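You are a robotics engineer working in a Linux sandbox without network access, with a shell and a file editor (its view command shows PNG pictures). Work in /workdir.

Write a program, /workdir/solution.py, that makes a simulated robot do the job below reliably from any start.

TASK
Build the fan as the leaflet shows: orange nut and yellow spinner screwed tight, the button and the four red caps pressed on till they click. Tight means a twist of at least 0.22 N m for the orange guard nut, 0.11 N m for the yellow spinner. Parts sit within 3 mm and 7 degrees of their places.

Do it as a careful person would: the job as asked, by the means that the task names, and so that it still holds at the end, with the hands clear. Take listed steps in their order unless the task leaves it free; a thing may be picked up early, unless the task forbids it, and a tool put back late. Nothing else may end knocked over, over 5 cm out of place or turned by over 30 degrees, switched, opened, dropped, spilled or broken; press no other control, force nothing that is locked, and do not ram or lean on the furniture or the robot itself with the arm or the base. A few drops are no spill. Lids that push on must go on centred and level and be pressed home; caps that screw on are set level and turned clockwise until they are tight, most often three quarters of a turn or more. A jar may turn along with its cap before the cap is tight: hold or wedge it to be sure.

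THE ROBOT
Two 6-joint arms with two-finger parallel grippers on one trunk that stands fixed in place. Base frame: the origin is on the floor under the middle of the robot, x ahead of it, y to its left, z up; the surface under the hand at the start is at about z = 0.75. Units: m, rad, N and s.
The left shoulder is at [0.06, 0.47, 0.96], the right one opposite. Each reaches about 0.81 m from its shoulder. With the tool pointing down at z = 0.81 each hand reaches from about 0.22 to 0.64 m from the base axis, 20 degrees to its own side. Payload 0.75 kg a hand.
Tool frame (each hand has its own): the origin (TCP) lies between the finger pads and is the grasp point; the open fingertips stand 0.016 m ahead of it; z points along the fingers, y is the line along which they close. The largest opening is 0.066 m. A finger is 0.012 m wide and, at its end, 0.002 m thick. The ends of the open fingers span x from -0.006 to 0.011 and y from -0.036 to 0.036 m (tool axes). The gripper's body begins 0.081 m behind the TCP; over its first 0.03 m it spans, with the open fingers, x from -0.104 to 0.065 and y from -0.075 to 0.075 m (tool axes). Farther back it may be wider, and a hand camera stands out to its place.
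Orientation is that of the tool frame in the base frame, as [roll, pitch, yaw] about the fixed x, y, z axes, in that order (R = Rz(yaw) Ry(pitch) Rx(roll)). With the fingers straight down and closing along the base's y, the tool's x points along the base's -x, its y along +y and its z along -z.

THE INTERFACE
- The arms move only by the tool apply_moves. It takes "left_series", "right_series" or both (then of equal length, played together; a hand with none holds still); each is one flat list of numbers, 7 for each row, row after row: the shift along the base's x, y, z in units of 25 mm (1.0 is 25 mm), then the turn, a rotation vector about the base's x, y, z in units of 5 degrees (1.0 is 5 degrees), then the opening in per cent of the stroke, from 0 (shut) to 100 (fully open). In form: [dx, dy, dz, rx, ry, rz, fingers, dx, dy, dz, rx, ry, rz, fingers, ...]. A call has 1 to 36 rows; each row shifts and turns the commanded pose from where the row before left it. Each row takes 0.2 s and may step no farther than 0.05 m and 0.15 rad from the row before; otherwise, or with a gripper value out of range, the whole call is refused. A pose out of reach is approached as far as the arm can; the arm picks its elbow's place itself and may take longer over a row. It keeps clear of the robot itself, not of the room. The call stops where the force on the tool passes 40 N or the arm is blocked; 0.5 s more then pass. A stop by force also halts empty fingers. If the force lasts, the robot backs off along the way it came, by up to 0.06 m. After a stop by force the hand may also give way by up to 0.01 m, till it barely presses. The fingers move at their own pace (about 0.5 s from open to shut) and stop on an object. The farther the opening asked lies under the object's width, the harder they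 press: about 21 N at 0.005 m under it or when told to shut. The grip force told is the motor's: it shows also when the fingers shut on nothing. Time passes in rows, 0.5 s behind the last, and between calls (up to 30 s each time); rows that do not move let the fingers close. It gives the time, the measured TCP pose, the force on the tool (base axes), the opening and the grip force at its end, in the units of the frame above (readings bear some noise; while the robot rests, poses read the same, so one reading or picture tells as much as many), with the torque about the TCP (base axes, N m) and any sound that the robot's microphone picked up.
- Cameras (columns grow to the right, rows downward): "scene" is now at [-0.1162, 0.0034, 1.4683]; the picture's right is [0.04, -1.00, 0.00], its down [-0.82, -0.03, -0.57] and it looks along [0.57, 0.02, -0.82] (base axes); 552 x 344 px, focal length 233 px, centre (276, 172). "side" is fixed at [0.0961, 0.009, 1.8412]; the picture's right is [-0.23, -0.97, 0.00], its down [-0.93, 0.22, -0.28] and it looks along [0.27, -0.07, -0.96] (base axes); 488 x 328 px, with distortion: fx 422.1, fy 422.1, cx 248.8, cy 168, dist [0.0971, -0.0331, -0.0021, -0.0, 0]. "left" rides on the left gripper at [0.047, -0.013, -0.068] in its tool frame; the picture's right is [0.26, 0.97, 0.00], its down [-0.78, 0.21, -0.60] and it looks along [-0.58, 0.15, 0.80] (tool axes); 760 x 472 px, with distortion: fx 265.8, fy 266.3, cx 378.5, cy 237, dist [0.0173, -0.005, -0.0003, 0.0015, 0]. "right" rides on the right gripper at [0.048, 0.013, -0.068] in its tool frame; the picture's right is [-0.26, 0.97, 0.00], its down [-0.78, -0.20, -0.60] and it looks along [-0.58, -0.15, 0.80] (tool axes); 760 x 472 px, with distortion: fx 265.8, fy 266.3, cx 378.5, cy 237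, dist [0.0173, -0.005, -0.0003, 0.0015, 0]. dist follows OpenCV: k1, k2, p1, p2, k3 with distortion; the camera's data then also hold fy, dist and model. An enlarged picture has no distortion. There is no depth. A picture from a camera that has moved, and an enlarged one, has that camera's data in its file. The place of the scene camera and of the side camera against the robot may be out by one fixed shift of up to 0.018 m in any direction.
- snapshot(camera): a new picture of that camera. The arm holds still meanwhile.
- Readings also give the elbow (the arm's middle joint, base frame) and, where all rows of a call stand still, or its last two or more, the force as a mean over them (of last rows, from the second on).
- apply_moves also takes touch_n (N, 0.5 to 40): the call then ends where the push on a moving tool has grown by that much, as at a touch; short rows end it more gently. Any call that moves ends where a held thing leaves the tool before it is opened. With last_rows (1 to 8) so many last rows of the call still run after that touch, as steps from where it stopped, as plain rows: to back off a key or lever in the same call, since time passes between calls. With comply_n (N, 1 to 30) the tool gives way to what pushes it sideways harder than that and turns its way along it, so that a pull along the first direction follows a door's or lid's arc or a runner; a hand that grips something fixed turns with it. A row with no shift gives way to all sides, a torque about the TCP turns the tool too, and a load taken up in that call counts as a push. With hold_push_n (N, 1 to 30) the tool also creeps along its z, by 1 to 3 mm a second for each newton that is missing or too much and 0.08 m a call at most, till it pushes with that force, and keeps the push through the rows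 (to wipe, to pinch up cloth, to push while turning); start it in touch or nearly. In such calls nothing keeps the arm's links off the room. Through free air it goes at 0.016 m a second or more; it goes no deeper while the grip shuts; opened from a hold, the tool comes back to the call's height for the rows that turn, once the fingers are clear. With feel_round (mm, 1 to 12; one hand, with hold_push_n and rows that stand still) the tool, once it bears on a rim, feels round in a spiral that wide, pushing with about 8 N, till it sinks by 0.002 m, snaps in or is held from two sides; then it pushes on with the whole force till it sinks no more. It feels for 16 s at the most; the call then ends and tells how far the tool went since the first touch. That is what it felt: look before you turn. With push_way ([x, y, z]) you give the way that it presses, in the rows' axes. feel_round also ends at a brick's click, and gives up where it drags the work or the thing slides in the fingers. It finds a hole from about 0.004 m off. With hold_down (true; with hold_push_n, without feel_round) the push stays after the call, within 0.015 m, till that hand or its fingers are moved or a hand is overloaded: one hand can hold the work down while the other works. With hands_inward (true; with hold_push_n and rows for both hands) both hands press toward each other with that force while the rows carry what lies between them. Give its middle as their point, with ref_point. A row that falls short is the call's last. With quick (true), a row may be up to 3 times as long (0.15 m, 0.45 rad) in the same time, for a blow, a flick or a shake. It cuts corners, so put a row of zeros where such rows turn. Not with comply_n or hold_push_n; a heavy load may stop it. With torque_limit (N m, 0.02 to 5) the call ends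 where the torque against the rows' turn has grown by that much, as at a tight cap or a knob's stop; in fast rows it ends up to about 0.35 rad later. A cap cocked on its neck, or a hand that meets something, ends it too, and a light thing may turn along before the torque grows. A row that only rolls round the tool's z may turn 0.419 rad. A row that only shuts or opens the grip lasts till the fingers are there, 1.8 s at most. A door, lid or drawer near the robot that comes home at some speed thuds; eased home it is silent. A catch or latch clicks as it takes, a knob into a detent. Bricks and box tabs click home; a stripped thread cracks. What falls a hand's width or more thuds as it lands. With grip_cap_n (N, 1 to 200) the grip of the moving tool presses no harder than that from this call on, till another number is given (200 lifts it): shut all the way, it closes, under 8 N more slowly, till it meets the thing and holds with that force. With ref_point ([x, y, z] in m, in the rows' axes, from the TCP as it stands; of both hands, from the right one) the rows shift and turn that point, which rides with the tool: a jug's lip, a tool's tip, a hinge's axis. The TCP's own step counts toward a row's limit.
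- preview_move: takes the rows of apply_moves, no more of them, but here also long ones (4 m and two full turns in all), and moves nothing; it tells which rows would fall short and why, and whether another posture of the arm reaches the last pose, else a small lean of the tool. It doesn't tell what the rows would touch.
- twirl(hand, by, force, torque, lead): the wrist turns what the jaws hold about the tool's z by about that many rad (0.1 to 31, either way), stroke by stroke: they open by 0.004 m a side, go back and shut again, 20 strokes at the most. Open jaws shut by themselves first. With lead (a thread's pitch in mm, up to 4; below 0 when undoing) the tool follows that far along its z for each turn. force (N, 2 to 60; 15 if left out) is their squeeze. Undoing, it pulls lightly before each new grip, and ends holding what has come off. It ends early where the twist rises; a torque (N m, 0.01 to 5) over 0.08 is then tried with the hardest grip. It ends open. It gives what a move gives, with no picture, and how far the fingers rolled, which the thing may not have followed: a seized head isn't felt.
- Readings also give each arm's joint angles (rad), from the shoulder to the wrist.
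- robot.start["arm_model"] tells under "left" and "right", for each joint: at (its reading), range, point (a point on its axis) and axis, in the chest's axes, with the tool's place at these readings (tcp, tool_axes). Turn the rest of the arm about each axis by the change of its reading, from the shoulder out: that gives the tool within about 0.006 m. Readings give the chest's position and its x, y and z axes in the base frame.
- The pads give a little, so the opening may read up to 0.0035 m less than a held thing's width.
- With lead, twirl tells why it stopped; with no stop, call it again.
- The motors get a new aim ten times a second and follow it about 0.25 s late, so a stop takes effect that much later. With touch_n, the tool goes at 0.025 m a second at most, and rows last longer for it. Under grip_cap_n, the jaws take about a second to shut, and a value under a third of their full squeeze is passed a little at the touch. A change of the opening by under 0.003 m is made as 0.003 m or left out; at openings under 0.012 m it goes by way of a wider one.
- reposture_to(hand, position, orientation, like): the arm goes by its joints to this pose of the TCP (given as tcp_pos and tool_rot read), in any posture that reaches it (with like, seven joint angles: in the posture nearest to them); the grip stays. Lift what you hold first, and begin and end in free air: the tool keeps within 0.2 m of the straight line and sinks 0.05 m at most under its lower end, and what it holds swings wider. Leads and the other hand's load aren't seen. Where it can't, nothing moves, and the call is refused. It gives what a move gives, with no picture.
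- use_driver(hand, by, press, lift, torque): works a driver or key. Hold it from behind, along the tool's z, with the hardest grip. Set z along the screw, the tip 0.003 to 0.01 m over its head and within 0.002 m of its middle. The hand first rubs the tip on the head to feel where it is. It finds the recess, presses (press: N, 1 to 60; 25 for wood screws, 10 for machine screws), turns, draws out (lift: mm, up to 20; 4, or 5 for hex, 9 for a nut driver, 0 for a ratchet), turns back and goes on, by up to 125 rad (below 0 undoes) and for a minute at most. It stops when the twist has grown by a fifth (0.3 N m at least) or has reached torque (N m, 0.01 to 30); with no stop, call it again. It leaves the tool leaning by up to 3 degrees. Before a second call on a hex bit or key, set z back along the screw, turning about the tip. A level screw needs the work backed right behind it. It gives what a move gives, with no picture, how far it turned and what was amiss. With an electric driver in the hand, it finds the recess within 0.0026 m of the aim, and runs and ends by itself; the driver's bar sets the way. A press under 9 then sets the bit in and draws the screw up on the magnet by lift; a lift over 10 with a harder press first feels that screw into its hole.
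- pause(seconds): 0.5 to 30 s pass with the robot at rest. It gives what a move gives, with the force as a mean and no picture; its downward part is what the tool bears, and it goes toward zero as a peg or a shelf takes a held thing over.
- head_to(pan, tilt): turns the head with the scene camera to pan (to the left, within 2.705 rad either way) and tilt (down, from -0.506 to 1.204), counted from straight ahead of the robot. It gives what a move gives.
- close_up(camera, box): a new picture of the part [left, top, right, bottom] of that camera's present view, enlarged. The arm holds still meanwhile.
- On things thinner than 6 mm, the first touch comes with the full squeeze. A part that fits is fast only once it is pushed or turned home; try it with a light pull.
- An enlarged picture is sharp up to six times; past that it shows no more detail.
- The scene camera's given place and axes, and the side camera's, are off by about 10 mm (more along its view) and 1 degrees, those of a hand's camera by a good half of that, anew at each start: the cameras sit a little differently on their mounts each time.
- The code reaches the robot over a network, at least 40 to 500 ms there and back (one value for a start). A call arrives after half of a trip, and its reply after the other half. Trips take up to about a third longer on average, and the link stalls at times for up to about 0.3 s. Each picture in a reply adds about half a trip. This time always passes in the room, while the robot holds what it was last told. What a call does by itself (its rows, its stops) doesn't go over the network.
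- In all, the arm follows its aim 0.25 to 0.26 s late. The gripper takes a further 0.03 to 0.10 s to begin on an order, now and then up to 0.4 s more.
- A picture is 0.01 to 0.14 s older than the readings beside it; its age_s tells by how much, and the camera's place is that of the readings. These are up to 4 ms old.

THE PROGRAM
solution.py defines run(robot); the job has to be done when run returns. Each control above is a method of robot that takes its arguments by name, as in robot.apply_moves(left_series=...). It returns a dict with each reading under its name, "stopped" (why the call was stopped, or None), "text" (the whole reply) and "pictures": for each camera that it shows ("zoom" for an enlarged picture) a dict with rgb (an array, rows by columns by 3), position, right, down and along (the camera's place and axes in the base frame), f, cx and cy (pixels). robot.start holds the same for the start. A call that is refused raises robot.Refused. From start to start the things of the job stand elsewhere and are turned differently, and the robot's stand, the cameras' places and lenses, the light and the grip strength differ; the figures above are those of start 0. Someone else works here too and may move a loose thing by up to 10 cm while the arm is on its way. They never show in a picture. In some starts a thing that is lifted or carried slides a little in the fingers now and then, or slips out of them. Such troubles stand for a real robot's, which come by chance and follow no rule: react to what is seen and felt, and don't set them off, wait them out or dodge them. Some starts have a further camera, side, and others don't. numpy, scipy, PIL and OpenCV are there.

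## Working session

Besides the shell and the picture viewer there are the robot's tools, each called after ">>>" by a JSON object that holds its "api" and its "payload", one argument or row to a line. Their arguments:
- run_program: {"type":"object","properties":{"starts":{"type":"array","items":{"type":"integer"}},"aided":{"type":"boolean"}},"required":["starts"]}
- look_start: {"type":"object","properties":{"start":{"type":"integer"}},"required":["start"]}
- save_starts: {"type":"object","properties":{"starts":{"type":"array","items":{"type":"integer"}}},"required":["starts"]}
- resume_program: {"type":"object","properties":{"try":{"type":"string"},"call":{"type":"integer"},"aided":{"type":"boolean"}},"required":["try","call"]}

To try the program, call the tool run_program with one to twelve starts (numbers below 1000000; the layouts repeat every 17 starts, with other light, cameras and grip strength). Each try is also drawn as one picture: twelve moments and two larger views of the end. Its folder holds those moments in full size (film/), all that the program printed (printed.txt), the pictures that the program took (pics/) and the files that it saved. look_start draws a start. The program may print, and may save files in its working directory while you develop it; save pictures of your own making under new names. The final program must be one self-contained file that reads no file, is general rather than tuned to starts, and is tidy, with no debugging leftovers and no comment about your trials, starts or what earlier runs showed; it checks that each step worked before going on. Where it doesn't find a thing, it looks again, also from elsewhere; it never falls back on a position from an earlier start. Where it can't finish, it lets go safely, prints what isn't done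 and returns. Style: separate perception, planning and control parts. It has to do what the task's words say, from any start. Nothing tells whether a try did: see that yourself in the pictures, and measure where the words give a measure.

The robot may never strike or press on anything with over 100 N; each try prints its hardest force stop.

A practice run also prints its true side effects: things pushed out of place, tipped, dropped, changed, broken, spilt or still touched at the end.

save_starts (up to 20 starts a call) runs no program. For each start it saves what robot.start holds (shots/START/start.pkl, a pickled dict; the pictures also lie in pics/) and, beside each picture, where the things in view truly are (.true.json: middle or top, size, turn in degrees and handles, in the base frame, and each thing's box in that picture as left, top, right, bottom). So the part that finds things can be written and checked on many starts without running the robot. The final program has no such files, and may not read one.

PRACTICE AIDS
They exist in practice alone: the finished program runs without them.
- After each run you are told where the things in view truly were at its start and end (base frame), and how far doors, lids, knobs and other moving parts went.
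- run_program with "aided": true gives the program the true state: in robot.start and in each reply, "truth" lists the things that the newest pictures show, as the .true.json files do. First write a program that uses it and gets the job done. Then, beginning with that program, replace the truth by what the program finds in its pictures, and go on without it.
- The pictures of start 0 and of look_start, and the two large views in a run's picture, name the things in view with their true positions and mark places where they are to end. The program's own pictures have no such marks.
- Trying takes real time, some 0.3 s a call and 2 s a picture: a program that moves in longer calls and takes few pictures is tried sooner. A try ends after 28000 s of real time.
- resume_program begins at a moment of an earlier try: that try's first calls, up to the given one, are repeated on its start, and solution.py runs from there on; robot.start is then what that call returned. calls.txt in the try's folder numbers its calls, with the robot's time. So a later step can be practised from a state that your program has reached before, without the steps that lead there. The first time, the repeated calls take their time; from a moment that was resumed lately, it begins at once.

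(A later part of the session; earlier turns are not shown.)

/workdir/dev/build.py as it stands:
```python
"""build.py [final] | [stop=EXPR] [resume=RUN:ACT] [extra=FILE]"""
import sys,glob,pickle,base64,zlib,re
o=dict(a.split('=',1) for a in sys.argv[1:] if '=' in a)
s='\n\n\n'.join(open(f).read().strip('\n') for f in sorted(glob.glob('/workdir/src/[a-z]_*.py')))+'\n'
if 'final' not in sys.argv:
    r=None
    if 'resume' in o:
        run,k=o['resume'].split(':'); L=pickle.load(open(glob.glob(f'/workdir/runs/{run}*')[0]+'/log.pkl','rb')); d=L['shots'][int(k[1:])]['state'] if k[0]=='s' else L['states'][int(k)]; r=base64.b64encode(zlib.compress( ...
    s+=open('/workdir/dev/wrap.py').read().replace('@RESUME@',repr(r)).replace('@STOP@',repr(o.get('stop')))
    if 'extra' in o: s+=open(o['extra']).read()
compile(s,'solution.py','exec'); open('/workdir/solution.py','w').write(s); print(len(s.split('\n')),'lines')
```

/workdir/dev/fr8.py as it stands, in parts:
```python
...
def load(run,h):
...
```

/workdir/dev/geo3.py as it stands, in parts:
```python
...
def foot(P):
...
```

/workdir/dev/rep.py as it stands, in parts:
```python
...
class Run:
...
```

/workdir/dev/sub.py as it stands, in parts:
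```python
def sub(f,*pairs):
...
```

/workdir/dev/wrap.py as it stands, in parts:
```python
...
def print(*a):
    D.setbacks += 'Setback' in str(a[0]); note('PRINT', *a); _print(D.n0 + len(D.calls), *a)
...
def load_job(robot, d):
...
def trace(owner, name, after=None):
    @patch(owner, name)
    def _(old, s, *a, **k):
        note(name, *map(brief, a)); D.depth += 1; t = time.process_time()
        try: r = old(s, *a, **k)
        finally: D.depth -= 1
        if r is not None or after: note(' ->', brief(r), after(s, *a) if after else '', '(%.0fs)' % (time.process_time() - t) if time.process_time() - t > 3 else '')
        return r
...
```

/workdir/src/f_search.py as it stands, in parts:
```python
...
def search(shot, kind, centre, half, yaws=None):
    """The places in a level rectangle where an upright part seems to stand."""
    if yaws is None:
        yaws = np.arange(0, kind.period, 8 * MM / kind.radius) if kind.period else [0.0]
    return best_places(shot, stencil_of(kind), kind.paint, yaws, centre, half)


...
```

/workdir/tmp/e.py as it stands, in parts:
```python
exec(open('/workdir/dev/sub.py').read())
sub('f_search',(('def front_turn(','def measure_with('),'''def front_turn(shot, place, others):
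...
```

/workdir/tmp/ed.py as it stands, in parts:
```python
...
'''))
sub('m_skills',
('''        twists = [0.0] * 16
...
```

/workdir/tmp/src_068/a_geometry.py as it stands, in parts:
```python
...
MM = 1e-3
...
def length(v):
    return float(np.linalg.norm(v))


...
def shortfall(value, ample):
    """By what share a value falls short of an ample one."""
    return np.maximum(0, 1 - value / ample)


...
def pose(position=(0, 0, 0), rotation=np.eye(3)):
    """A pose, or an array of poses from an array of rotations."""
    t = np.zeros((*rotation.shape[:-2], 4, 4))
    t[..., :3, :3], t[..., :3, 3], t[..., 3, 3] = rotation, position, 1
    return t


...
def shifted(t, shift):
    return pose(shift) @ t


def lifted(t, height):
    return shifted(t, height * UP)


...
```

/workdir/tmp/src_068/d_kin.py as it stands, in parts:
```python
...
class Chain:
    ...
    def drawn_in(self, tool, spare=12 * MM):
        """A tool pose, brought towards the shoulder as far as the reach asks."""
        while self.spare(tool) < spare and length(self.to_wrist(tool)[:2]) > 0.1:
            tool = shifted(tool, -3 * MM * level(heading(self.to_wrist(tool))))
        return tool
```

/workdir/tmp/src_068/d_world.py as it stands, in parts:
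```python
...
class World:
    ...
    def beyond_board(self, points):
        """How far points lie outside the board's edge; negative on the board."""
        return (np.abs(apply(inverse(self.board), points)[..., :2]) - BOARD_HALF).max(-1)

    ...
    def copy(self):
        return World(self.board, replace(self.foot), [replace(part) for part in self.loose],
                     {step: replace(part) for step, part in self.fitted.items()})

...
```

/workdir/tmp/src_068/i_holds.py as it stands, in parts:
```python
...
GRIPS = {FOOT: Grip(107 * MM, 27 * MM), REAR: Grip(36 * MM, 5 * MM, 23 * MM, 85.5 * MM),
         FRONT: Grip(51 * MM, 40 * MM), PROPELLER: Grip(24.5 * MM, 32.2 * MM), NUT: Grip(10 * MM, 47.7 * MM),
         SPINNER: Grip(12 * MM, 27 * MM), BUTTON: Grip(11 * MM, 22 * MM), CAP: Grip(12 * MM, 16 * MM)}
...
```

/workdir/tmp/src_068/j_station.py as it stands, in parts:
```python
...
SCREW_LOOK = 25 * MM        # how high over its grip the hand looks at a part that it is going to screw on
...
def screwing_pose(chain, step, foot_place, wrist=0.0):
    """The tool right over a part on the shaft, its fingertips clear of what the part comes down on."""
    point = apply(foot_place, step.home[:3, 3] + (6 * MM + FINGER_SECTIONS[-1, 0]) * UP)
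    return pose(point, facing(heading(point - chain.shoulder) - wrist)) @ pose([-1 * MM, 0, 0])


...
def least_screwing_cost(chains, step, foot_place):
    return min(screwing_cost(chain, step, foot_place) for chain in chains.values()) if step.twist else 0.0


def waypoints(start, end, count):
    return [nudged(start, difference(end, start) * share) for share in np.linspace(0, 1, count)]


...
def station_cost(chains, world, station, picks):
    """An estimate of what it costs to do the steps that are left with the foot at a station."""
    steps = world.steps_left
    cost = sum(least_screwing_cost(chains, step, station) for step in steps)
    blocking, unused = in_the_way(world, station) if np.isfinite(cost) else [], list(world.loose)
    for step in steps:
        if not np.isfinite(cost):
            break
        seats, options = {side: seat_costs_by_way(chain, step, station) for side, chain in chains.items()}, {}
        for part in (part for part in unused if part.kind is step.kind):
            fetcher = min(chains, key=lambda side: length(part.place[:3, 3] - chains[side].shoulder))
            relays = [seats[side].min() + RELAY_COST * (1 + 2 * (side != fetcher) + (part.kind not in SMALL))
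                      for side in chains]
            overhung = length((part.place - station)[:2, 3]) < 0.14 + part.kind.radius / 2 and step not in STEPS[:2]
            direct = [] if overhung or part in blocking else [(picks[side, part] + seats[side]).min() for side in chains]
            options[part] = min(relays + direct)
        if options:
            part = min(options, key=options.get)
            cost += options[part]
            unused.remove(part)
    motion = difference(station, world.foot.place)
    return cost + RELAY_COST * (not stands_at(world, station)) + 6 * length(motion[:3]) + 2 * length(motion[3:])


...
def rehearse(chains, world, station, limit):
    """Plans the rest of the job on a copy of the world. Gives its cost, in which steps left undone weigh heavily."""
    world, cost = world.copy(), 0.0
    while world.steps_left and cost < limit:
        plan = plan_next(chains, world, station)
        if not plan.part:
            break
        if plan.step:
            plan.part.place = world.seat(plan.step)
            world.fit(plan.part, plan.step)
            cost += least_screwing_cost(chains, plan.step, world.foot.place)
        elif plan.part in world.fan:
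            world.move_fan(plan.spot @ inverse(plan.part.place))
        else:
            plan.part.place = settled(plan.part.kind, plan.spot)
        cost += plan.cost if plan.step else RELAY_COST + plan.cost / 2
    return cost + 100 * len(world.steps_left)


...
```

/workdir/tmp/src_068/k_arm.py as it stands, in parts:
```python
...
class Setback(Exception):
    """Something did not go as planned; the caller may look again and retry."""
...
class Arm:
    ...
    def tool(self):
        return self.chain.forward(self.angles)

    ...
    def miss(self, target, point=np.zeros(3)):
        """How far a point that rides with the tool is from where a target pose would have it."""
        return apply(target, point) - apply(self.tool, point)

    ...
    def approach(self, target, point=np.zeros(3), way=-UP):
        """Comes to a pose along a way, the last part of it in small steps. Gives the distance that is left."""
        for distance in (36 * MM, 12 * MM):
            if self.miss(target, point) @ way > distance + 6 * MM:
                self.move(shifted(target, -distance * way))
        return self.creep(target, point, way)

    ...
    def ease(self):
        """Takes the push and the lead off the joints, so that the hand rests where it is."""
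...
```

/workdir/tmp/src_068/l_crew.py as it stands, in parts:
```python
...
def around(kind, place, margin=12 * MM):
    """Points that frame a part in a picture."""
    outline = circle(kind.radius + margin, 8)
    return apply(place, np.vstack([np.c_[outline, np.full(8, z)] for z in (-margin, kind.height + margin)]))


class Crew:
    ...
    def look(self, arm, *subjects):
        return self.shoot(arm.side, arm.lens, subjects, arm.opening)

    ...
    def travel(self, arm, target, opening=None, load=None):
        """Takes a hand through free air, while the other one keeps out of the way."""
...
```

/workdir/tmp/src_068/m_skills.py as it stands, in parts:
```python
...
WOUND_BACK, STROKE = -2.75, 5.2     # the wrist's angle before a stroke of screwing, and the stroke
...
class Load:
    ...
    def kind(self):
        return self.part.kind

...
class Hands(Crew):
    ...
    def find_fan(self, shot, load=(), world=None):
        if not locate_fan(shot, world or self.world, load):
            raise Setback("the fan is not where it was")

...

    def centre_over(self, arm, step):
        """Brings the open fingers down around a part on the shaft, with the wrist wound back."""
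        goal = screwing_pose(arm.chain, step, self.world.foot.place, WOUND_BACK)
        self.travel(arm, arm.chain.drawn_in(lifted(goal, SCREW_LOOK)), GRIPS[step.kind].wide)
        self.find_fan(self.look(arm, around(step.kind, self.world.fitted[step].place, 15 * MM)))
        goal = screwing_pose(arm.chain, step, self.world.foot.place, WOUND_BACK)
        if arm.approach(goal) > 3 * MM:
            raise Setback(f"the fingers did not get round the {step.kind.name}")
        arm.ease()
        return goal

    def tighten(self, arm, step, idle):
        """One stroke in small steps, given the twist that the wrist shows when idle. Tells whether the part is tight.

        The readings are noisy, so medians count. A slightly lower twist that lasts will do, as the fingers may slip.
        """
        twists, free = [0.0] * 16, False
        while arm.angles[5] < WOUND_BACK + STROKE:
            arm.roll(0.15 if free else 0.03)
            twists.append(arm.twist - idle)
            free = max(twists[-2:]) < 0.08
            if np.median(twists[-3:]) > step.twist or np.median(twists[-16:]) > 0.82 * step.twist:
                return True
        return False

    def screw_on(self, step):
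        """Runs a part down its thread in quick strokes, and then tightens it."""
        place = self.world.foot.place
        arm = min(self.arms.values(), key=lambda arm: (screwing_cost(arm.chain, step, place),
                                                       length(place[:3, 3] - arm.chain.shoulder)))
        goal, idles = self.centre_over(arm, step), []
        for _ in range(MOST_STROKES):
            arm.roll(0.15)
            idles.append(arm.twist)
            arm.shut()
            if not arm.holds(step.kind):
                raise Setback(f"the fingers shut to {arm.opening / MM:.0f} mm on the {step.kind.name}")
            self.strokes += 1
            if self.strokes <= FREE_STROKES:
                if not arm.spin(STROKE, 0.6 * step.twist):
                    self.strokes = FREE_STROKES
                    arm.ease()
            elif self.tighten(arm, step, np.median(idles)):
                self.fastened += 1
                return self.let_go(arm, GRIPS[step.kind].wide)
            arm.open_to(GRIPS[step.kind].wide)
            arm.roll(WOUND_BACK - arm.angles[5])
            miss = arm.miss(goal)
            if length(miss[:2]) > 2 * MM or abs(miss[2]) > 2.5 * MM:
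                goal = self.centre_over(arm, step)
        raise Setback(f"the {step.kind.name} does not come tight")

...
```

```bash
cd /workdir; grep -E "q6|centre_over|rear guard" runs/070_start61/trace.txt | cut -c1-230
```

```text
 366   . 0.99/609 rear guard [391.1 -66.3 852.4] tilt 0.7 yaw -153.0 err [-1.2  0.6  0.8] tilt 1 yaw -63.0 moved [ 0.1  0.3  0.4  0.2 -0.6  0.1]
 366   centre_over right nut
 370     . 0.89/472 rear guard [390.  -67.1 851. ] tilt 1.1 yaw -153.2 err [-2.5 -0.3 -0.6] tilt 1 yaw -63.0 moved [-1.  -0.8 -1.   0.4 -1.  -0.2]
 378   O q6 -2.60 o 61.8 axis [388.6 -70.  863.4] nut [392. -67. 868.] -73.0 1 guard [392. -67. 879.] -63.0 nut-axis [3.4 3.  4.6] in tool [ 4.2 -1.6 -4.6] F [ 0.3  0.4 -1.3]
 380   S q6 -2.59 o 47.0 axis [387.2 -68.8 864.7] nut [392. -67. 869.] -72.0 1 guard [392. -67. 879.] -63.0 nut-axis [4.8 1.8 4.3] in tool [ 5.1 -0.  -4.3] F [-4.9 -4.1  0.3]
 382     q6 -1.73 o 47.0 axis [388.7 -67.1 863.8] nut [393. -69. 868.] -121.0 2 guard [393. -69. 880.] -66.0 nut-axis [ 4.3 -1.9  4.2] in tool [ 4.8 -0.4 -4.1] F [ 0.1  0.8 -0.3]
 384     q6 -0.86 o 47.0 axis [388.6 -68.  863.2] nut [390. -72. 868.] -171.0 2 guard [390. -72. 880.] -71.0 nut-axis [ 1.4 -4.   4.8] in tool [ 4.3 -0.7 -4.8] F [3.  2.9 0.4]
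 386     q6 0.00 o 46.6 axis [390.6 -69.  863.7] nut [389. -72. 868.] 138.0 2 guard [388. -72. 880.] -71.0 nut-axis [-1.6 -3.   4.3] in tool [ 3.3 -0.7 -4.3] F [7.5 7.3 0.4]
 388     q6 0.87 o 46.6 axis [391.6 -71.1 863.9] nut [389. -71. 868.] 89.0 2 guard [388. -71. 880.] -73.0 nut-axis [-2.6  0.1  4.1] in tool [ 2.6  0.  -4.1] F [ 0.5 -1.6 -0.7]
 390     q6 1.73 o 46.6 axis [390.6 -73.  864.1] nut [389. -70. 869.] 39.0 2 guard [388. -70. 881.] -75.0 nut-axis [-1.6  3.   4.9] in tool [ 3.2  0.7 -5. ] F [-2.5 -3.2  0.7]
 392     q6 2.60 o 46.6 axis [390.1 -74.4 864. ] nut [392. -71. 869.] -11.0 2 guard [391. -70. 881.] -73.0 nut-axis [1.9 3.4 5. ] in tool [ 3.5  1.5 -5.1] F [1.8 0.7 2.6]
 394   centre_over right nut
 397     . 0.33/175 rear guard [388.5 -73.6 851.2] tilt 1.5 yaw -153.5 err [-1.1  0.7 -0.4] tilt 2 yaw -72.0 moved [-1.5 -6.5 -0.8 -0.6 -1.4 -0.3]
 397     . 0.77/429 rear guard [387.6 -74.5 851.2] tilt 2.2 yaw -162.6 err [-2.5 -0.6 -0.4] tilt 2 yaw -72.0 moved [-0.9 -0.9 -0.   0.8 -0.8 -1. ]
 410   O q6 -2.60 o 61.8 axis [386.4 -74.7 865.4] nut [389. -73. 867.] -11.0 2 guard [389. -74. 879.] -72.0 nut-axis [2.6 1.7 1.6] in tool [ 3.1 -0.8 -1.5] F [ 6.3  7.3 -1.2]
 412   S q6 -2.60 o 47.0 axis [386.1 -74.5 865.5] nut [390. -74. 867.] -10.0 1 guard [390. -74. 879.] -73.0 nut-axis [3.9 0.5 1.5] in tool [ 3.8  0.8 -1.4] F [-2.9 -3.2 -0.2]
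 414     q6 -1.74 o 47.0 axis [386.7 -73.1 865.7] nut [390. -74. 867.] -59.0 1 guard [390. -75. 879.] -73.0 nut-axis [ 3.3 -0.9  1.3] in tool [ 3.3 -0.9 -1.3] F [ 0.5 -0.7  1.2]
 416     q6 -0.87 o 46.6 axis [387.5 -73.4 865.9] nut [389. -76. 867.] -109.0 1 guard [389. -77. 879.] -73.0 nut-axis [ 1.5 -2.6  1.1] in tool [ 2.8 -1.  -1.2] F [3.  3.  0.6]
 418     q6 -0.01 o 46.6 axis [388.9 -74.7 866. ] nut [388. -77. 867.] -159.0 1 guard [388. -77. 879.] -72.0 nut-axis [-0.9 -2.3  1. ] in tool [ 2.3 -0.7 -1.1] F [5.7 6.1 0.4]
 420     q6 0.86 o 46.6 axis [389.  -76.5 865.8] nut [387. -77. 866.] 152.0 1 guard [387. -77. 879.] -71.0 nut-axis [-2.  -0.5  0.2] in tool [ 2.  -0.5 -0.3] F [-1.4 -1.8  0.5]
 422     q6 1.72 o 46.6 axis [387.9 -77.7 865.6] nut [387. -76. 866.] 102.0 1 guard [387. -76. 879.] -71.0 nut-axis [-0.9  1.7  0.4] in tool [ 1.9  0.4 -0.3] F [6.5 6.  2.8]
 424     q6 2.59 o 46.6 axis [386.9 -77.7 865.9] nut [388. -75. 867.] 52.0 0 guard [389. -76. 880.] -71.0 nut-axis [1.1 2.7 1.1] in tool [ 2.9  0.7 -1. ] F [-4.3 -4.5 -0.6]
 426   centre_over right nut
 429     . 0.83/476 rear guard [383.1 -75.4 850.9] tilt 2.3 yaw -161.4 err [-2.  -0.5 -0.7] tilt 2 yaw -71.0 moved [-4.5 -0.9 -1.1  0.2 -2.2  1.2]
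 443   O q6 -2.61 o 61.8 axis [379.4 -76.2 865.3] nut [386. -75. 866.] 52.0 2 guard [384. -75. 879.] -71.0 nut-axis [6.6 1.2 0.7] in tool [ 6.6  1.2 -0.7] F [ 0.4  0.4 -1.4]
 445   S q6 -2.60 o 46.6 axis [379.2 -76.9 865.2] nut [386. -75. 866.] 52.0 2 guard [385. -75. 879.] -71.0 nut-axis [6.8 1.9 0.8] in tool [ 7.   0.5 -0.8] F [2.4 1.6 0.6]
 447     q6 -1.75 o 46.6 axis [378.8 -73.7 865.3] nut [385. -76. 866.] 3.0 2 guard [384. -76. 879.] -72.0 nut-axis [ 6.2 -2.3  0.7] in tool [ 6.5 -1.  -0.7] F [-4.4 -4.7 -0.2]
 449     q6 -0.88 o 46.6 axis [379.8 -73.9 865.8] nut [382. -80. 866.] -46.0 1 guard [381. -79. 879.] -75.0 nut-axis [ 2.2 -6.1  0.2] in tool [ 6.4 -0.9 -0.3] F [-2.2 -2.6 -0.2]
 451     q6 -0.02 o 46.6 axis [382.3 -76.4 865.8] nut [380. -81. 866.] -96.0 1 guard [379. -81. 879.] -73.0 nut-axis [-2.3 -4.6  0.2] in tool [ 5.1 -1.  -0.3] F [ 3.2  1.6 -1. ]
 453     q6 0.85 o 46.6 axis [382.6 -79.4 865.1] nut [378. -80. 866.] -145.0 2 guard [376. -79. 879.] -75.0 nut-axis [-4.6 -0.6  0.9] in tool [ 4.6 -0.4 -0.9] F [1.6 0.5 1.3]
 455     q6 1.72 o 46.6 axis [381.8 -81.  866.6] nut [379. -77. 867.] 165.0 2 guard [378. -76. 881.] -76.0 nut-axis [-2.8  4.   0.4] in tool [ 4.8  0.6 -0.3] F [-1.2 -5.4  4.2]
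 457     q6 2.58 o 46.6 axis [380.7 -81.8 867.7] nut [382. -76. 868.] 115.0 2 guard [382. -75. 882.] -76.0 nut-axis [1.3 5.8 0.3] in tool [ 5.9  0.5 -0.2] F [-4.  -6.4  5.9]
 459   centre_over right nut
 462     . 0.77/440 rear guard [374.9 -79.1 851.1] tilt 2.0 yaw -158.1 err [-2.  -0.1 -0.6] tilt 2 yaw -76.0 moved [-8.2 -3.7 -0.9 -0.  -2.   3.3]
 462     . 0.80/460 rear guard [374.8 -79.1 851. ] tilt 2.5 yaw -158.9 err [-2.3 -0.2 -0.6] tilt 2 yaw -76.0 moved [-0.1 -0.  -0.1  0.1 -0.5  0.1]
 472   O q6 -2.61 o 61.8 axis [370.9 -79.1 864.6] nut [377. -79. 865.] 115.0 2 guard [376. -79. 879.] -76.0 nut-axis [6.1 0.1 0.4] in tool [ 5.7  2.1 -0.3] F [-1.5 -2.5 -1.8]
 474   S q6 -2.60 o 46.6 axis [371.6 -80.3 864.6] nut [377. -79. 865.] 115.0 2 guard [376. -79. 879.] -76.0 nut-axis [5.4 1.3 0.4] in tool [ 5.6  0.6 -0.3] F [-2.3 -4.3 -0.1]
 476     q6 -1.75 o 46.6 axis [371.3 -77.8 864.8] nut [376. -80. 865.] 66.0 2 guard [375. -79. 879.] -77.0 nut-axis [ 4.7 -2.2  0.2] in tool [ 5.2 -0.3 -0.2] F [-1.7 -2.6 -0.5]
 478     q6 -0.88 o 46.6 axis [372.2 -77.5 864.9] nut [374. -82. 865.] 17.0 1 guard [373. -82. 879.] -80.0 nut-axis [ 1.8 -4.5  0.1] in tool [ 4.8 -0.9 -0.1] F [-3.8 -5.3 -0.8]
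 480     q6 -0.01 o 46.6 axis [373.1 -79.5 865. ] nut [371. -83. 865.] -33.0 1 guard [371. -83. 879.] -79.0 nut-axis [-2.1 -3.5 -0. ] in tool [ 4.  -0.5 -0.1] F [2.2 1.6 0.4]
 482     q6 0.85 o 46.6 axis [373.1 -82.  865.1] nut [369. -82. 865.] -82.0 2 guard [369. -82. 879.] -79.0 nut-axis [-4.1  0.  -0.1] in tool [4.1 0.2 0.1] F [ 2.  -0.2  0.2]
 484     q6 1.72 o 46.6 axis [372.3 -82.9 866.2] nut [370. -79. 866.] -132.0 2 guard [369. -78. 881.] -80.0 nut-axis [-2.3  3.9 -0.2] in tool [4.4 0.9 0.2] F [-2.5 -5.   1.7]
 486     q6 2.59 o 46.6 axis [371.2 -83.4 867. ] nut [373. -79. 867.] 179.0 2 guard [372. -78. 882.] -81.0 nut-axis [1.8 4.4 0. ] in tool [ 4.6  1.2 -0. ] F [-0.3 -2.2  3.8]
```

```bash
cd /workdir; cat dev/rep.py; cat > dev/recentre.py <<'EOF'
"""recentre.py RUN... : the hand's miss after each stroke, and whether it centred again"""
exec(open('/workdir/dev/rep.py').read())
import re
np.set_printoptions(precision=1,suppress=True,linewidth=200)
for d in [d for n in sys.argv[1:] for d in sorted(glob.glob(f'/workdir/runs/{n}'))]:
    r=Run(d.split('/')[-1]); T=open(d+'/trace.txt').read().split('\n'); L=r.L
    acts=[int(l.split()[0]) for l in T if '=== act' in l]+[len(L['calls'])]
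    for i,l in enumerate(T):
        if ' screw_on ' not in l: continue
        c=int(l.split()[0]); e=min(a for a in acts if a>c)
        j=load_job(Rb,[s for s in L['states'] if s['call']<=c][-1])
        cen=[(int(x.split()[0]),k) for k,x in enumerate(T) if 'centre_over' in x and c<=int(x.split()[0])<e]
        side=T[cen[0][1]].split()[2]; arm=j.arms[side]; goals=[]
        for cc,k in cen:
            x=next(x for x in T[k:] if re.search(r'-> \[',x)); goals.append((int(x.split()[0]),np.array([float(v) for v in re.search(r'\[(.*)\]',x).group(1).split()])))
        out=[]
        for q in range(c+1,e+1):
            n,k,rep=L['calls'][q-1]
            if side+'_series' in k and len(k[side+'_series'])>=7*10 and 'torque_limit' not in k and q>goals[0][0] and not np.any(np.array(k[side+'_series']).reshape(-1,7)[:,:3]):
                j.link.readings=rep; g=[g for cc,g in goals if cc<q][-1]; m=arm.tool[:3,3]*1e3-g
                out.append('%.1f/%+.1f%s'%(np.hypot(*m[:2]),m[2],'*' if any(cc==q for cc,_ in cen) else ''))
        print(d[-11:],l.split()[-1][:3],side[0],'goal moved',goals[-1][1][:2]-goals[0][1][:2],' '.join(out))
EOF
python dev/recentre.py '068_*' '069_*'
```

```text
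"""Replays shots of a run offline."""
exec(open('/workdir/dev/off.py').read())
_w=open('/workdir/dev/wrap.py').read()
exec(_w[_w.index('KINDS ='):_w.index('RESUME =')]); exec(_w[_w.index('def load_world'):_w.index('def dump_lens')]); exec(_w[_w.index('def load_job'):_w.index('def patch')])
class Rb: start={}
class Run:
    def __init__(s,name):
        s.dir=sorted(glob.glob(f'/workdir/runs/{name}*'))[0]; s.L=pickle.load(open(s.dir+'/log.pkl','rb'))
        s.files=[f for f in sorted(glob.glob(s.dir+'/pics/*.png'),key=lambda f:(int(os.path.basename(f).split('_')[0]),f)) if not os.path.basename(f).startswith('000_')]
        s.n0=s.L.get('n0',0)
        if s.n0: s.files=s.files[len(s.files)-sum(len(r['pictures']) if 'pictures' in r else 0 for n,k,r in s.L['calls']):] if 0 else [f for f in s.files if os.path.basename(f).split('_')[0]!=os.path.basename(s.files[0]).split('_')[0]]
    def index(s,call): return min(range(len(s.L['shots'])),key=lambda i:abs(s.L['shots'][i]['state']['call']-call))
    def pic(s,k):
        f=s.files[k]; d=json.load(open(f[:-4]+'.json')); d['rgb']=cv2.imread(f)[:,:,::-1]; return d
    def shot(s,call):
        d=s.L['shots'][s.index(call)]; j=load_job(Rb,d['state']); lens=j.scene if d['camera']=='scene' else j.arms[d['camera']].lens
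        return j,lens.shot([View(s.pic(d['first']+k),lens.gains) for k in range(d['count'])],d['opening'])
    def after(s,call):
        c=s.L['shots'][s.index(call)]['state']['call']
        return load_job(Rb,min([d for d in s.L['states']+[x['state'] for x in s.L['shots']] if d['call']>=c and d is not s.L['shots'][s.index(call)]['state']],key=lambda d:d['call']))
    def truth(s,call):
        for n,k,r in s.L['calls'][:call-s.n0][::-1]:
            if n=='snapshot' and r.get('truth'): return r['truth']
def overlay(shot,parts,v=-1,scale=1,others=()):
    view=shot.views[v]; items=[]
    for p in parts:
        pl=inverse(shot.camera)@p.place; o=outline_of(view,p.kind.mesh,pl,shot.bodies([q for q in [*parts,*others] if q is not p]))
        if len(o.edges)<3: continue
        pts,px,n=o.locate(p.kind.mesh,pl); span=int(np.clip(.6*MM*view.f/np.median(pts[:,2]),2,70)); off,clear=find_edges(o,px,n,span)
        good=(clear>.3)&(np.abs(off)<3*np.hypot(.35,.07*MM*view.f/pts[:,2])); items+=[(px[good],(0,255,0)),(px[~good],(255,0,255))]
    return draw(view,items,scale)
068_start47 nut r goal moved [-7.9  1.1] 1.7/+1.0 1.3/+1.2 1.2/+1.4 1.2/+2.7* 0.6/+2.1 2.0/+1.2* 3.0/-2.3*
068_start47 spi r goal moved [-10.   -0.8] 2.0/+2.2* 2.9/+1.1* 1.6/-0.1 1.7/-0.2 2.6/-1.2* 2.1/+0.9* 1.5/+1.7
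068_start48 nut l goal moved [-1.9  3. ] 0.9/-1.7 1.9/-2.0 2.8/-2.0* 3.3/+0.8* 0.7/+0.9 0.6/+0.8 0.1/+0.2 0.4/-0.3
068_start48 spi l goal moved [10.3  8. ] 2.8/-0.5* 2.9/-0.2* 1.5/+0.2 1.7/+0.4 2.3/+0.2* 0.6/-1.3 1.4/-2.1
068_start49 nut r goal moved [-4.1 -6.6] 3.3/-2.2* 0.8/-0.5 1.9/-0.5 1.5/+0.1 0.7/+1.2 0.4/+0.2 1.2/-0.3
068_start49 spi r goal moved [-1.3 -6.6] 1.4/+1.8 0.7/+2.4 2.8/+3.0* 1.4/+0.5 2.1/+0.7* 2.0/-0.1 2.0/-0.0
068_start50 nut r goal moved [-1.5 -1.4] 1.3/+2.1 0.1/+3.3* 1.3/-0.0 0.9/+0.8 1.8/+0.6 0.6/+1.4 1.6/+0.6
068_start50 spi r goal moved [-10.3  -8.7] 1.8/+1.8 1.8/-0.5 2.2/+1.7* 2.5/+0.7* 1.3/+1.4 2.7/+0.9* 0.7/+1.8
068_start51 nut r goal moved [-2.2 -0.4] 2.9/+2.1* 0.7/+0.6 0.5/+1.7 1.0/+1.7 0.2/+0.8 0.8/+1.5 1.1/+3.1*
068_start51 spi r goal moved [-4.7 -6.5] 2.4/-4.5* 1.1/-0.5 1.6/-0.3 1.0/-0.0 2.4/-0.8* 1.9/-1.7 2.1/-0.4*
068_start52 nut l goal moved [-2.   3.6] 1.9/-2.1 2.0/-1.6* 0.9/+0.7 1.4/+1.7 0.7/+1.6 1.2/+1.0 1.6/+1.5
068_start52 spi l goal moved [-4.6  2.1] 0.8/+1.2 0.7/+1.1 1.2/+0.6 1.8/+0.2 1.8/-0.1 2.1/+1.0* 2.2/+2.7*
068_start53 nut r goal moved [-4.8 -4.5] 2.7/+2.5* 0.8/+2.5 2.8/+2.3* 2.7/+2.9* 2.2/+3.3* 1.2/+2.3 0.3/+0.8
068_start53 spi r goal moved [-5.6  0.7] 0.6/+0.4 2.2/+1.1* 2.0/+3.4* 1.9/+3.3* 1.4/-0.4 0.6/-0.3 1.1/-0.1
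068_start54 nut r goal moved [-3.   2.3] 2.0/+1.1 0.9/+1.9 1.1/+1.8 1.6/+1.9 0.6/+1.7 1.5/+3.2* 2.2/+0.1*
068_start54 spi r goal moved [-4.4  3. ] 1.4/-0.4 2.1/-0.4* 1.5/-0.0 1.7/-0.5 2.1/-0.2* 2.8/+5.9* 3.7/+4.4*
068_start55 nut l goal moved [0. 0.] 0.6/+0.6 0.6/+0.5 0.9/+0.1 0.9/+0.1 1.5/-0.2 1.0/-0.1 1.7/-0.4
068_start55 spi l goal moved [0. 0.] 0.4/+2.0 1.1/+2.0 1.4/+1.6 1.4/+1.6 0.9/+2.0 1.4/+1.6 0.6/+1.7 1.4/+1.4
068_start56 nut r goal moved [-7.3 -1.9] 0.8/+2.3 0.3/+2.1 1.7/+3.8* 1.4/+0.4 2.4/+0.5* 2.3/+1.5* 4.3/-0.6*
068_start56 spi r goal moved [-3.6 -0.4] 3.4/+0.1* 1.8/+5.3* 0.6/+0.3 1.2/-0.1 1.4/-0.7 1.1/-0.0 1.3/+1.1
068_start57 nut r goal moved [-5.8  0.1] 2.7/+0.7* 2.0/+0.3 1.5/+0.1 1.3/+0.8 1.3/+0.7 0.9/+1.5 1.3/+1.7
068_start57 spi r goal moved [-1.5 -1.4] 0.3/-0.0 1.5/-0.1 1.5/-0.5 1.0/-0.9 1.4/-1.1 1.2/-2.6* 0.9/-0.1
068_start58 nut l goal moved [ 8.1 15.3] 2.3/+1.0* 0.6/-0.8 2.9/-0.7* 1.9/+0.0 2.2/-0.2* 0.6/+0.4 1.9/+0.4
068_start58 spi l goal moved [0. 0.] 1.8/+1.2 0.6/+0.6 1.4/+0.5 1.0/+1.1 0.4/+1.3 0.6/+0.9 0.3/+0.7
069_start59 nut r goal moved [-6.4 -2.3] 0.8/-4.9* 1.6/-0.1 1.1/-1.1 1.5/-1.9 2.6/-0.8* 2.5/-1.8* 1.2/-0.6
069_start59 spi r goal moved [-0.2 -0.4] 1.8/-0.7 2.1/+0.5* 1.0/+2.3 0.8/+1.8 1.0/+0.9 1.2/+0.5 0.4/+0.7
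069_start60 nut r goal moved [0.7 0.2] 2.1/-1.3* 1.9/+1.1 1.3/+0.6 2.0/+0.9* 1.1/+1.6 2.0/+1.3 1.9/+1.7
069_start60 spi r goal moved [-2.8 -0.2] 2.3/-0.4* 0.2/-0.7 0.8/-0.0 0.8/-0.1 1.8/-0.7 2.3/-1.1* 1.6/-0.3
069_start61 nut r goal moved [-15.4  -8. ] 3.3/-1.8* 1.5/+4.0* 2.1/+1.8* 0.9/+0.1 1.3/+0.8 1.5/+0.3 1.0/+1.2Traceback (most recent call last):
  File "/workdir/dev/recentre.py", line 15, in <module>
    x=next(x for x in T[k:] if re.search(r'-> \[',x)); goals.append((int(x.split()[0]),np.array([float(v) for v in re.search(r'\[(.*)\]',x).group(1).split()])))
StopIteration
```

```bash
cd /workdir; cat dev/plan1.py dev/plan2.py dev/off.py dev/sub.py; sed -n 1,142p src/a_geometry.py | grep -n "def \|^[A-Z_]* *=" ; grep -n "RELAY_COST *=" src/*
```

```text
exec(open('/workdir/dev/off.py').read())
NAMES={'rear guard':(REAR,0),'front guard':(FRONT,0),'blue propeller':(PROPELLER,0),'black push button':(BUTTON,0),'orange guard nut':(NUT,0),'yellow spinner':(SPINNER,0),'red guard cap':(CAP,0)}
def world_of(k,rng):
    T={}
    for j in (k+34,k+17,k):
        for n,v in truth(j).items():
            if len(v)>=len(T.get(n,[])): T[n]=v
    c,a=shaft(T['fan foot with motor'][0]); b=T['fan parts board'][0]['centre']
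    W=World(pose([b[0],b[1],BOARD_TOP]),Part(FOOT,pose([c[0],c[1],BOARD_TOP],rot_z(a))),[])
    for n,(kind,_) in NAMES.items():
        for t in T[n]:
            p=np.array([*t['centre'][:2],0.]); p[2]=W.floor(p); P=pose(p,rot_z((t['yaw'] or 0)*DEG if kind.period else 0))
            if kind is CAP and t['centre'][2]<.7585: P=pose(p,rot_z(rng.uniform(0,6.3)))@resting_pose(CAP,np.pi/2)
            W.loose.append(Part(kind,P))
    return W
def desc(p,ch):
    T=p.part.place@p.hold
    return '%s:%s t%.0f c%.1f'%(p.part.kind.name[:5],p.side[0],angle_between(p.hold[:3,2],-UP)/DEG*np.sign(-p.hold[2,0]+1e-9),p.cost)+('' if p.spot is None else '->(%.0f,%.0f)%s'%(*(p.spot[:2,3]*1e3),'L' if tilt_of(p.spot)>1 else ''))
def dry(k,seed=0):
    rng=np.random.default_rng(seed+k); W=world_of(k,rng); st=pickle.load(open(f'shots/{k}/start.pkl','rb')); ch={h:Chain(st,h) for h in ('left','right')}; out=[]
    S=plan_station(ch,W); d=difference(S,W.foot.place); out.append('S(%.0f,%.0f d%.0f a%.0f L%.0f R%.0f)'%(*(S[:2,3]*1e3),length(d[:3])*1e3,d[5]/DEG,*[length((S[:3,3]-c.shoulder)[:2])*1e3 for c in ch.values()]))
    for _ in range(25):
        if not W.steps_left: break
        p=plan_next(ch,W,S)
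        if not p.part: out.append('FAIL '+W.steps_left[0].kind.name); break
        out.append(desc(p,ch))
        if p.step: p.part.place=W.seat(p.step); W.fit(p.part,p.step)
        elif p.part in W.fan: W.move_fan(p.spot@inverse(p.part.place))
        else: p.part.place=settled(p.part.kind,p.spot)
    return out
if __name__=='__main__':
    for k in map(int,sys.argv[1:]):
        t=time.time(); o=dry(k); print(k,'%.0fs'%(time.time()-t),' '.join(o),flush=True)
"""plan2.py RUN:CALL... | shove pickles : plans on from a logged state"""
exec(open('/workdir/dev/rep.py').read())
import time
def desc(p,ch):
    return '%s:%s t%.0f c%.1f'%(p.part.kind.name[:5],p.side[0],angle_between(p.hold[:3,2],-UP)/DEG*np.sign(-p.hold[2,0]+1e-9),p.cost)+('' if p.spot is None else '->(%.0f,%.0f)%s'%(*(p.spot[:2,3]*1e3),'L' if tilt_of(p.spot)>1 else ''))
def dry(ch,W):
    t=time.time(); S=plan_station(ch,W); d=difference(S,W.foot.place); out=['%.0fs S(%.0f,%.0f d%.0f a%.0f)'%(time.time()-t,*(S[:2,3]*1e3),length(d[:3])*1e3,d[5]/DEG)]
    for _ in range(25):
        if not W.steps_left: break
        p=plan_next(ch,W,S)
        if not p.part: out.append('FAIL '+W.steps_left[0].kind.name); break
        out.append(desc(p,ch))
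        if p.step: p.part.place=W.seat(p.step); W.fit(p.part,p.step)
        elif p.part in W.fan: W.move_fan(p.spot@inverse(p.part.place))
        else: p.part.place=settled(p.part.kind,p.spot)
    return ' '.join(out)
for a in sys.argv[1:]:
    if a.endswith('pkl'):
        for n,d,place in pickle.load(open(a,'rb')):
            j=load_job(Rb,d); kind=j.world.steps_left[0].kind
            if kind is NUT:
                next(p for p in j.world.loose if p.kind is NUT).place=place; print(n,place[:2,3].round(3),dry(j.chains,j.world),flush=True)
    else:
        n,c=a.split(':'); d=[d for d in Run(n).L['states'] if d['call']<=int(c)][-1]; j=load_job(Rb,d); print(a,dry(j.chains,j.world),flush=True)
import re,sys,pickle,glob,json,os,time
for f in sorted(glob.glob('/workdir/src/[a-z]_*.py')):
    exec(compile(open(f).read(),f,'exec'))
np.set_printoptions(precision=3,suppress=True,linewidth=200)
def draw(view,items,scale=1):
    im=np.clip(view.rgb,0,255).astype(np.uint8)[:,:,::-1].copy()
    im=cv2.resize(im,None,fx=scale,fy=scale,interpolation=cv2.INTER_CUBIC)
    for px,col in items:
        for p in px:
            if np.abs(p).max()<5000: cv2.circle(im,tuple(np.round(((p+.5)*scale-.5)*16).astype(int).tolist()),14,col,-1,cv2.LINE_AA,4)
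    return im
def montage(ims,cols,out='/workdir/tmp/m.png',scale=1):
    ims=[cv2.resize(i,None,fx=scale,fy=scale,interpolation=cv2.INTER_AREA) for i in ims]
    H=max(i.shape[0] for i in ims); W=max(i.shape[1] for i in ims); rows=(len(ims)+cols-1)//cols
    M=np.zeros((rows*H,cols*W,3),np.uint8)
    for k,i in enumerate(ims): M[k//cols*H:k//cols*H+i.shape[0],k%cols*W:k%cols*W+i.shape[1]]=i
    cv2.imwrite(out,M)
def load_views(run,gains):
    st,log=pickle.load(open(run+'/log.pkl','rb')); out=[]; last=st; 
    for n,k,r in log:
        if n=='snapshot': out.append(dict(cam=k['camera'],read=last,views=[View(r['pictures'][k['camera']],gains[k['camera']])]))
        elif n=='close_up' and out: out[-1]['views'].append(View(r['pictures']['zoom'],gains[k['camera']]))
        else: last=r
    return st,out
def mat_gains(st,B):
    G={}
    for c in ('left','right','scene'):
        v=View(st['pictures'][c]); g=np.mgrid[-.13:.13:30j,-.37:.37:70j].reshape(2,-1).T
        px=v.project(apply(inverse(v.told),np.c_[g+B[:2],np.full(len(g),.757)])); px=px[v.inside(px)]
        col=v.colours(px[None])[0]; col=col[col.mean(1)>55]; G[c]=MAT_COLOUR/np.median(col,0)
    return G

def truth(k):
    T={}
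    for f in sorted(glob.glob(f'/workdir/shots/{k}/pics/*.true.json')):
        D={}
        for t in json.load(open(f))['things']: D.setdefault(t['name'],[]).append(t)
        for n in D:
            if len(D[n])>len(T.get(n,[])): T[n]=D[n]
    return T
def shaft(t):
    a=(t['yaw']-90)*DEG; return np.array(t['centre'])-level(a)*0.0293,a
def sub(f,*pairs):
    f='/workdir/'+(f if '.' in f else 'src/'+f+'.py'); s=open(f).read()
    for a,b in pairs:
        if isinstance(a,tuple):
            i=s.index(a[0]); j=s.index(a[1],i) if a[1] else len(s); s=s[:i]+b+s[j:]
        else:
            assert a in s,(f,a); s=s.replace(a,b)
    open(f,'w').write(s)
21:MM = 1e-3
22:DEG = np.pi / 180
23:UP = np.array([0.0, 0.0, 1.0])
26:def unit(v):
31:def length(v):
35:def wrap(angle, period=2 * np.pi):
39:def shortfall(value, ample):
44:def heading(v):
48:def level(angle):
53:def rot(vector):
57:def rotvec(matrix):
61:def rot_about(axis, angle):
69:def rot_y(angle):
73:def rot_z(angle):
77:def rot_between(a, b):
85:def angle_between(a, b):
89:def pose(position=(0, 0, 0), rotation=np.eye(3)):
96:def inverse(t):
100:def squared(t):
105:def apply(t, points):
109:def nudged(t, step):
114:def shifted(t, shift):
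118:def lifted(t, height):
122:def backed(t, distance):
127:def turns_about_z(angles):
131:def difference(a, b):
136:def tilt_of(t):
140:def righted(t):
src/i_holds.py:10:RELAY_COST = 3.0
```

```bash
cd /workdir; for s in 069_start61 069_start60 068_start49 068_start51; do python - <<EOF
import pickle
L=pickle.load(open('/workdir/runs/$s/log.pkl','rb'))
print(L['states'][0]['world']['board'][:3,3])
EOF
done; ls runs/069_start61/film | head -20
```

```text
[0.495 0.11  0.757]
[ 0.455 -0.035  0.757]
[0.465 0.065 0.757]
[0.465 0.03  0.757]
00_0s.png
01_31s.png
02_89s.png
03_175s.png
04_271s.png
05_419s.png
06_686s.png
07_848s.png
08_960s.png
09_1159s.png
10_1350s.png
11_1575s.png
```

```bash
cd /workdir; cp -r src tmp/src_070; (python dev/plan1.py 0 1 2 3 4 5 6 7 8 > tmp/plan_a1.txt &  python dev/plan1.py 9 10 11 12 13 14 15 16 > tmp/plan_a2.txt; wait); cat tmp/plan_a1.txt tmp/plan_a2.txt | python -c "
import sys,re
for l in sys.stdin:
    print(' '.join(l.split()[:7]), 'n',len(re.findall(' c[0-9]',l)),'sum %.1f'%sum(map(float,re.findall(' c([0-9.]+)',l))), 'FAIL' in l)
"; sed -n 36,43p src/a_geometry.py
```

```text
Still running in the background as job /tmp/bash_jobs.1000/e5e05a2e1269 (pid 15739).
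```

```bash
cat /tmp/bash_jobs.1000/e5e05a2e1269/stdout /tmp/bash_jobs.1000/e5e05a2e1269/stderr
```

```text
0 151s S(358,-35 d193 a18 L587 R527) n 14 sum 31.8 False
1 57s S(408,85 d141 a-18 L519 R655) n 13 sum 24.4 False
2 96s S(408,-66 d261 a36 L639 R533) n 15 sum 19.0 False
3 77s S(407,-88 d198 a0 L657 R516) n 14 sum 14.7 False
4 104s S(358,80 d150 a-18 L491 R625) n 14 sum 13.5 False
5 70s S(458,-106 d183 a18 L700 R539) n 15 sum 22.5 False
6 67s S(358,-70 d131 a0 L617 R499) n 12 sum 4.7 False
7 221s S(408,-41 d148 a0 L618 R553) n 17 sum 42.8 False
8 41s S(458,-96 d166 a18 L692 R546) n 14 sum 19.7 False
9 62s S(358,-100 d141 a0 L644 R475) n 12 sum 4.3 False
10 168s S(408,-71 d222 a36 L643 R529) n 16 sum 18.4 False
11 65s S(372,-65 d163 a36 L620 R511) n 13 sum 7.6 False
12 59s S(358,54 d235 a-18 L511 R603) n 14 sum 12.3 False
13 77s S(358,-36 d234 a-18 L588 R526) n 14 sum 11.8 False
14 86s S(358,-11 d176 a-18 L566 R547) n 12 sum 10.1 False
15 90s S(358,-61 d176 a0 L609 R506) n 12 sum 8.0 False
16 74s S(358,-35 d135 a18 L587 R527) n 13 sum 4.2 False
    return (angle + period / 2) % period - period / 2


def shortfall(value, ample):
    """By what share a value falls short of an ample one."""
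    return np.maximum(0, 1 - value / ample)
```

```bash
cd /workdir; python - <<'EOF'
exec(open('/workdir/dev/sub.py').read())
sub('j_station',
('''def waypoints(start, end, count):''','''def brink_cost(world, station):
    """A cost for a station near the board's edge, over which the fan may creep or tip while it is worked on."""
    return 45 * float(shortfall(-world.beyond_board(station[:3, 3]), 100 * MM)) ** 3


def waypoints(start, end, count):'''),
('''    cost = sum(least_screwing_cost(chains, step, station) for step in steps)
''','''    cost = brink_cost(world, station) + sum(least_screwing_cost(chains, step, station) for step in steps)
'''),
('''    world, cost = world.copy(), 0.0
''','''    world, cost = world.copy(), brink_cost(world, station)
'''))
sub('m_skills',
(('''    def centre_over(self, arm, step):''','''    def tighten('''),'''    def centre_over(self, arm, step, earlier=None):
        """Brings the open fingers down around a part on the shaft, with the wrist wound back. Gives that pose.

        The strokes draw the fan under the hand, so the hand keeps towards an earlier pose lest the fan wander.
        """
        goal = screwing_pose(arm.chain, step, self.world.foot.place, WOUND_BACK)
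        self.travel(arm, arm.chain.drawn_in(lifted(goal, SCREW_LOOK)), GRIPS[step.kind].wide)
        self.find_fan(self.look(arm, around(step.kind, self.world.fitted[step].place, 15 * MM)))
        goal = screwing_pose(arm.chain, step, self.world.foot.place, WOUND_BACK)
        if earlier is not None:
            back = (earlier - goal)[:3, 3] * [1, 1, 0]
            goal = shifted(goal, back * 3 * MM / max(3 * MM, length(back)))
        if arm.approach(goal) > 3 * MM:
            raise Setback(f"the fingers did not get round the {step.kind.name}")
        arm.ease()
        return goal

'''),
('''            if length(miss[:2]) > 2 * MM or abs(miss[2]) > 2.5 * MM:
                goal = self.centre_over(arm, step)''','''            if length(miss[:2]) > 3.5 * MM or abs(miss[2]) > 2.5 * MM:
                goal = self.centre_over(arm, step, goal)'''))
EOF
(python dev/plan1.py 0 1 2 3 4 5 6 > tmp/plan_b1.txt &  python dev/plan1.py 7 8 9 10 11 12 13 14 15 16 > tmp/plan_b2.txt; wait) > /dev/null 2>&1 &
sleep 1; python dev/build.py resume=069_start61:12 'stop=D.setbacks>=3 or len(D.states)>30'
```

```text
resume at call 364
3143 lines
```

>>> {"api": "resume_program", "payload": {
  "try": "069_start61",
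  "call": 364,
  "aided": true
}}

```text
start 61: the program ran to its end; ended at 1216 s after 510 calls; force stops 0; side effects: none; picture: runs/071_start61/film.png
truly, at the start (base frame, m): fan foot with motor middle [0.506, 0.111, 0.835], turned -90.0 degrees; rear guard middle [0.55, 0.41, 0.785], turned -90.0 degrees; blue propeller middle [0.373, 0.34, 0.771], turned 178.0 degrees; front guard middle [0.609, -0.223, 0.785], turned -73.0 degrees; black push button middle [0.343, 0.067, 0.766], turned -127.0 degrees; orange guard nut middle [0.595, -0.046, 0.764], turned -45.0 degrees; yellow spinner middle [0.342, -0.088, 0.768], turned -134.0 degrees; red guard cap middle [0.443, -0.089, 0.766], turned -66.0 degrees; red guard cap middle [0.366, -0.184, 0.766], turned 38.0 degrees; red guard cap middle [0.418, -0.182, 0.766], turned -7.0 degrees; red guard cap middle [0.41, -0.282, 0.766], turned 75.0 degrees; fan parts board middle [0.495, 0.11, 0.754], turned -90.0 degrees
truly, at the end (base frame, m): fan foot with motor middle [0.365, -0.048, 0.835], turned -135.0 degrees; rear guard middle [0.386, -0.069, 0.879], turned -135.0 degrees; blue propeller middle [0.385, -0.069, 0.888], turned -119.0 degrees; front guard middle [0.386, -0.069, 0.922], turned -45.0 degrees; black push button middle [0.315, 0.0, 0.786], turned 127.0 degrees; orange guard nut middle [0.385, -0.07, 0.862], turned -172.0 degrees; yellow spinner middle [0.385, -0.069, 0.913], turned 36.0 degrees; red guard cap middle [0.484, -0.07, 0.908], turned 74.0 degrees; red guard cap middle [0.386, 0.03, 0.906], turned -26.0 degrees; red guard cap middle [0.286, -0.068, 0.906], turned -119.0 degrees; red guard cap middle [0.385, -0.168, 0.908], turned 130.0 degrees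; clothes peg jaw middle [0.55, -0.579, 0.86], turned to -0.0 degrees (shut 0.0, open 18.0); clothes peg middle [0.561, -0.579, 0.86], turned -89.0 degrees; clothes peg jaw middle [0.588, -0.579, 0.86], turned to -0.0 degrees (shut 0.0, open 18.0); clothes peg middle [0.599, -0.579, 0.86], turned -92.0 degrees; clothes peg jaw middle [0.582, -0.665, 0.86], turned to -0.0 degrees (shut 0.0, open 18.0)
truly, parts that move: clothes peg jaw turns from 0 (shut) to 18 (open) degrees: -0 at the start, -0 to -0 on the way, -0 at the end; clothes peg jaw turns from 0 (shut) to 18 (open) degrees: -0 at the start, -0 to -0 on the way, -0 at the end; clothes peg jaw turns from 0 (shut) to 18 (open) degrees: -0 at the start, -0 to -0 on the way, -0 at the end; clothes peg jaw turns from 0 (shut) to 18 (open) degrees: -0 at the start, -0 to -0 on the way, -0 at the end; tumble dryer water tank slides from 0 (shut) to 200 (open) mm: 0 at the start, 0 to 0 on the way, 0 at the end
874 The fan is built.
calls 510 cpu 22 wall 584
```

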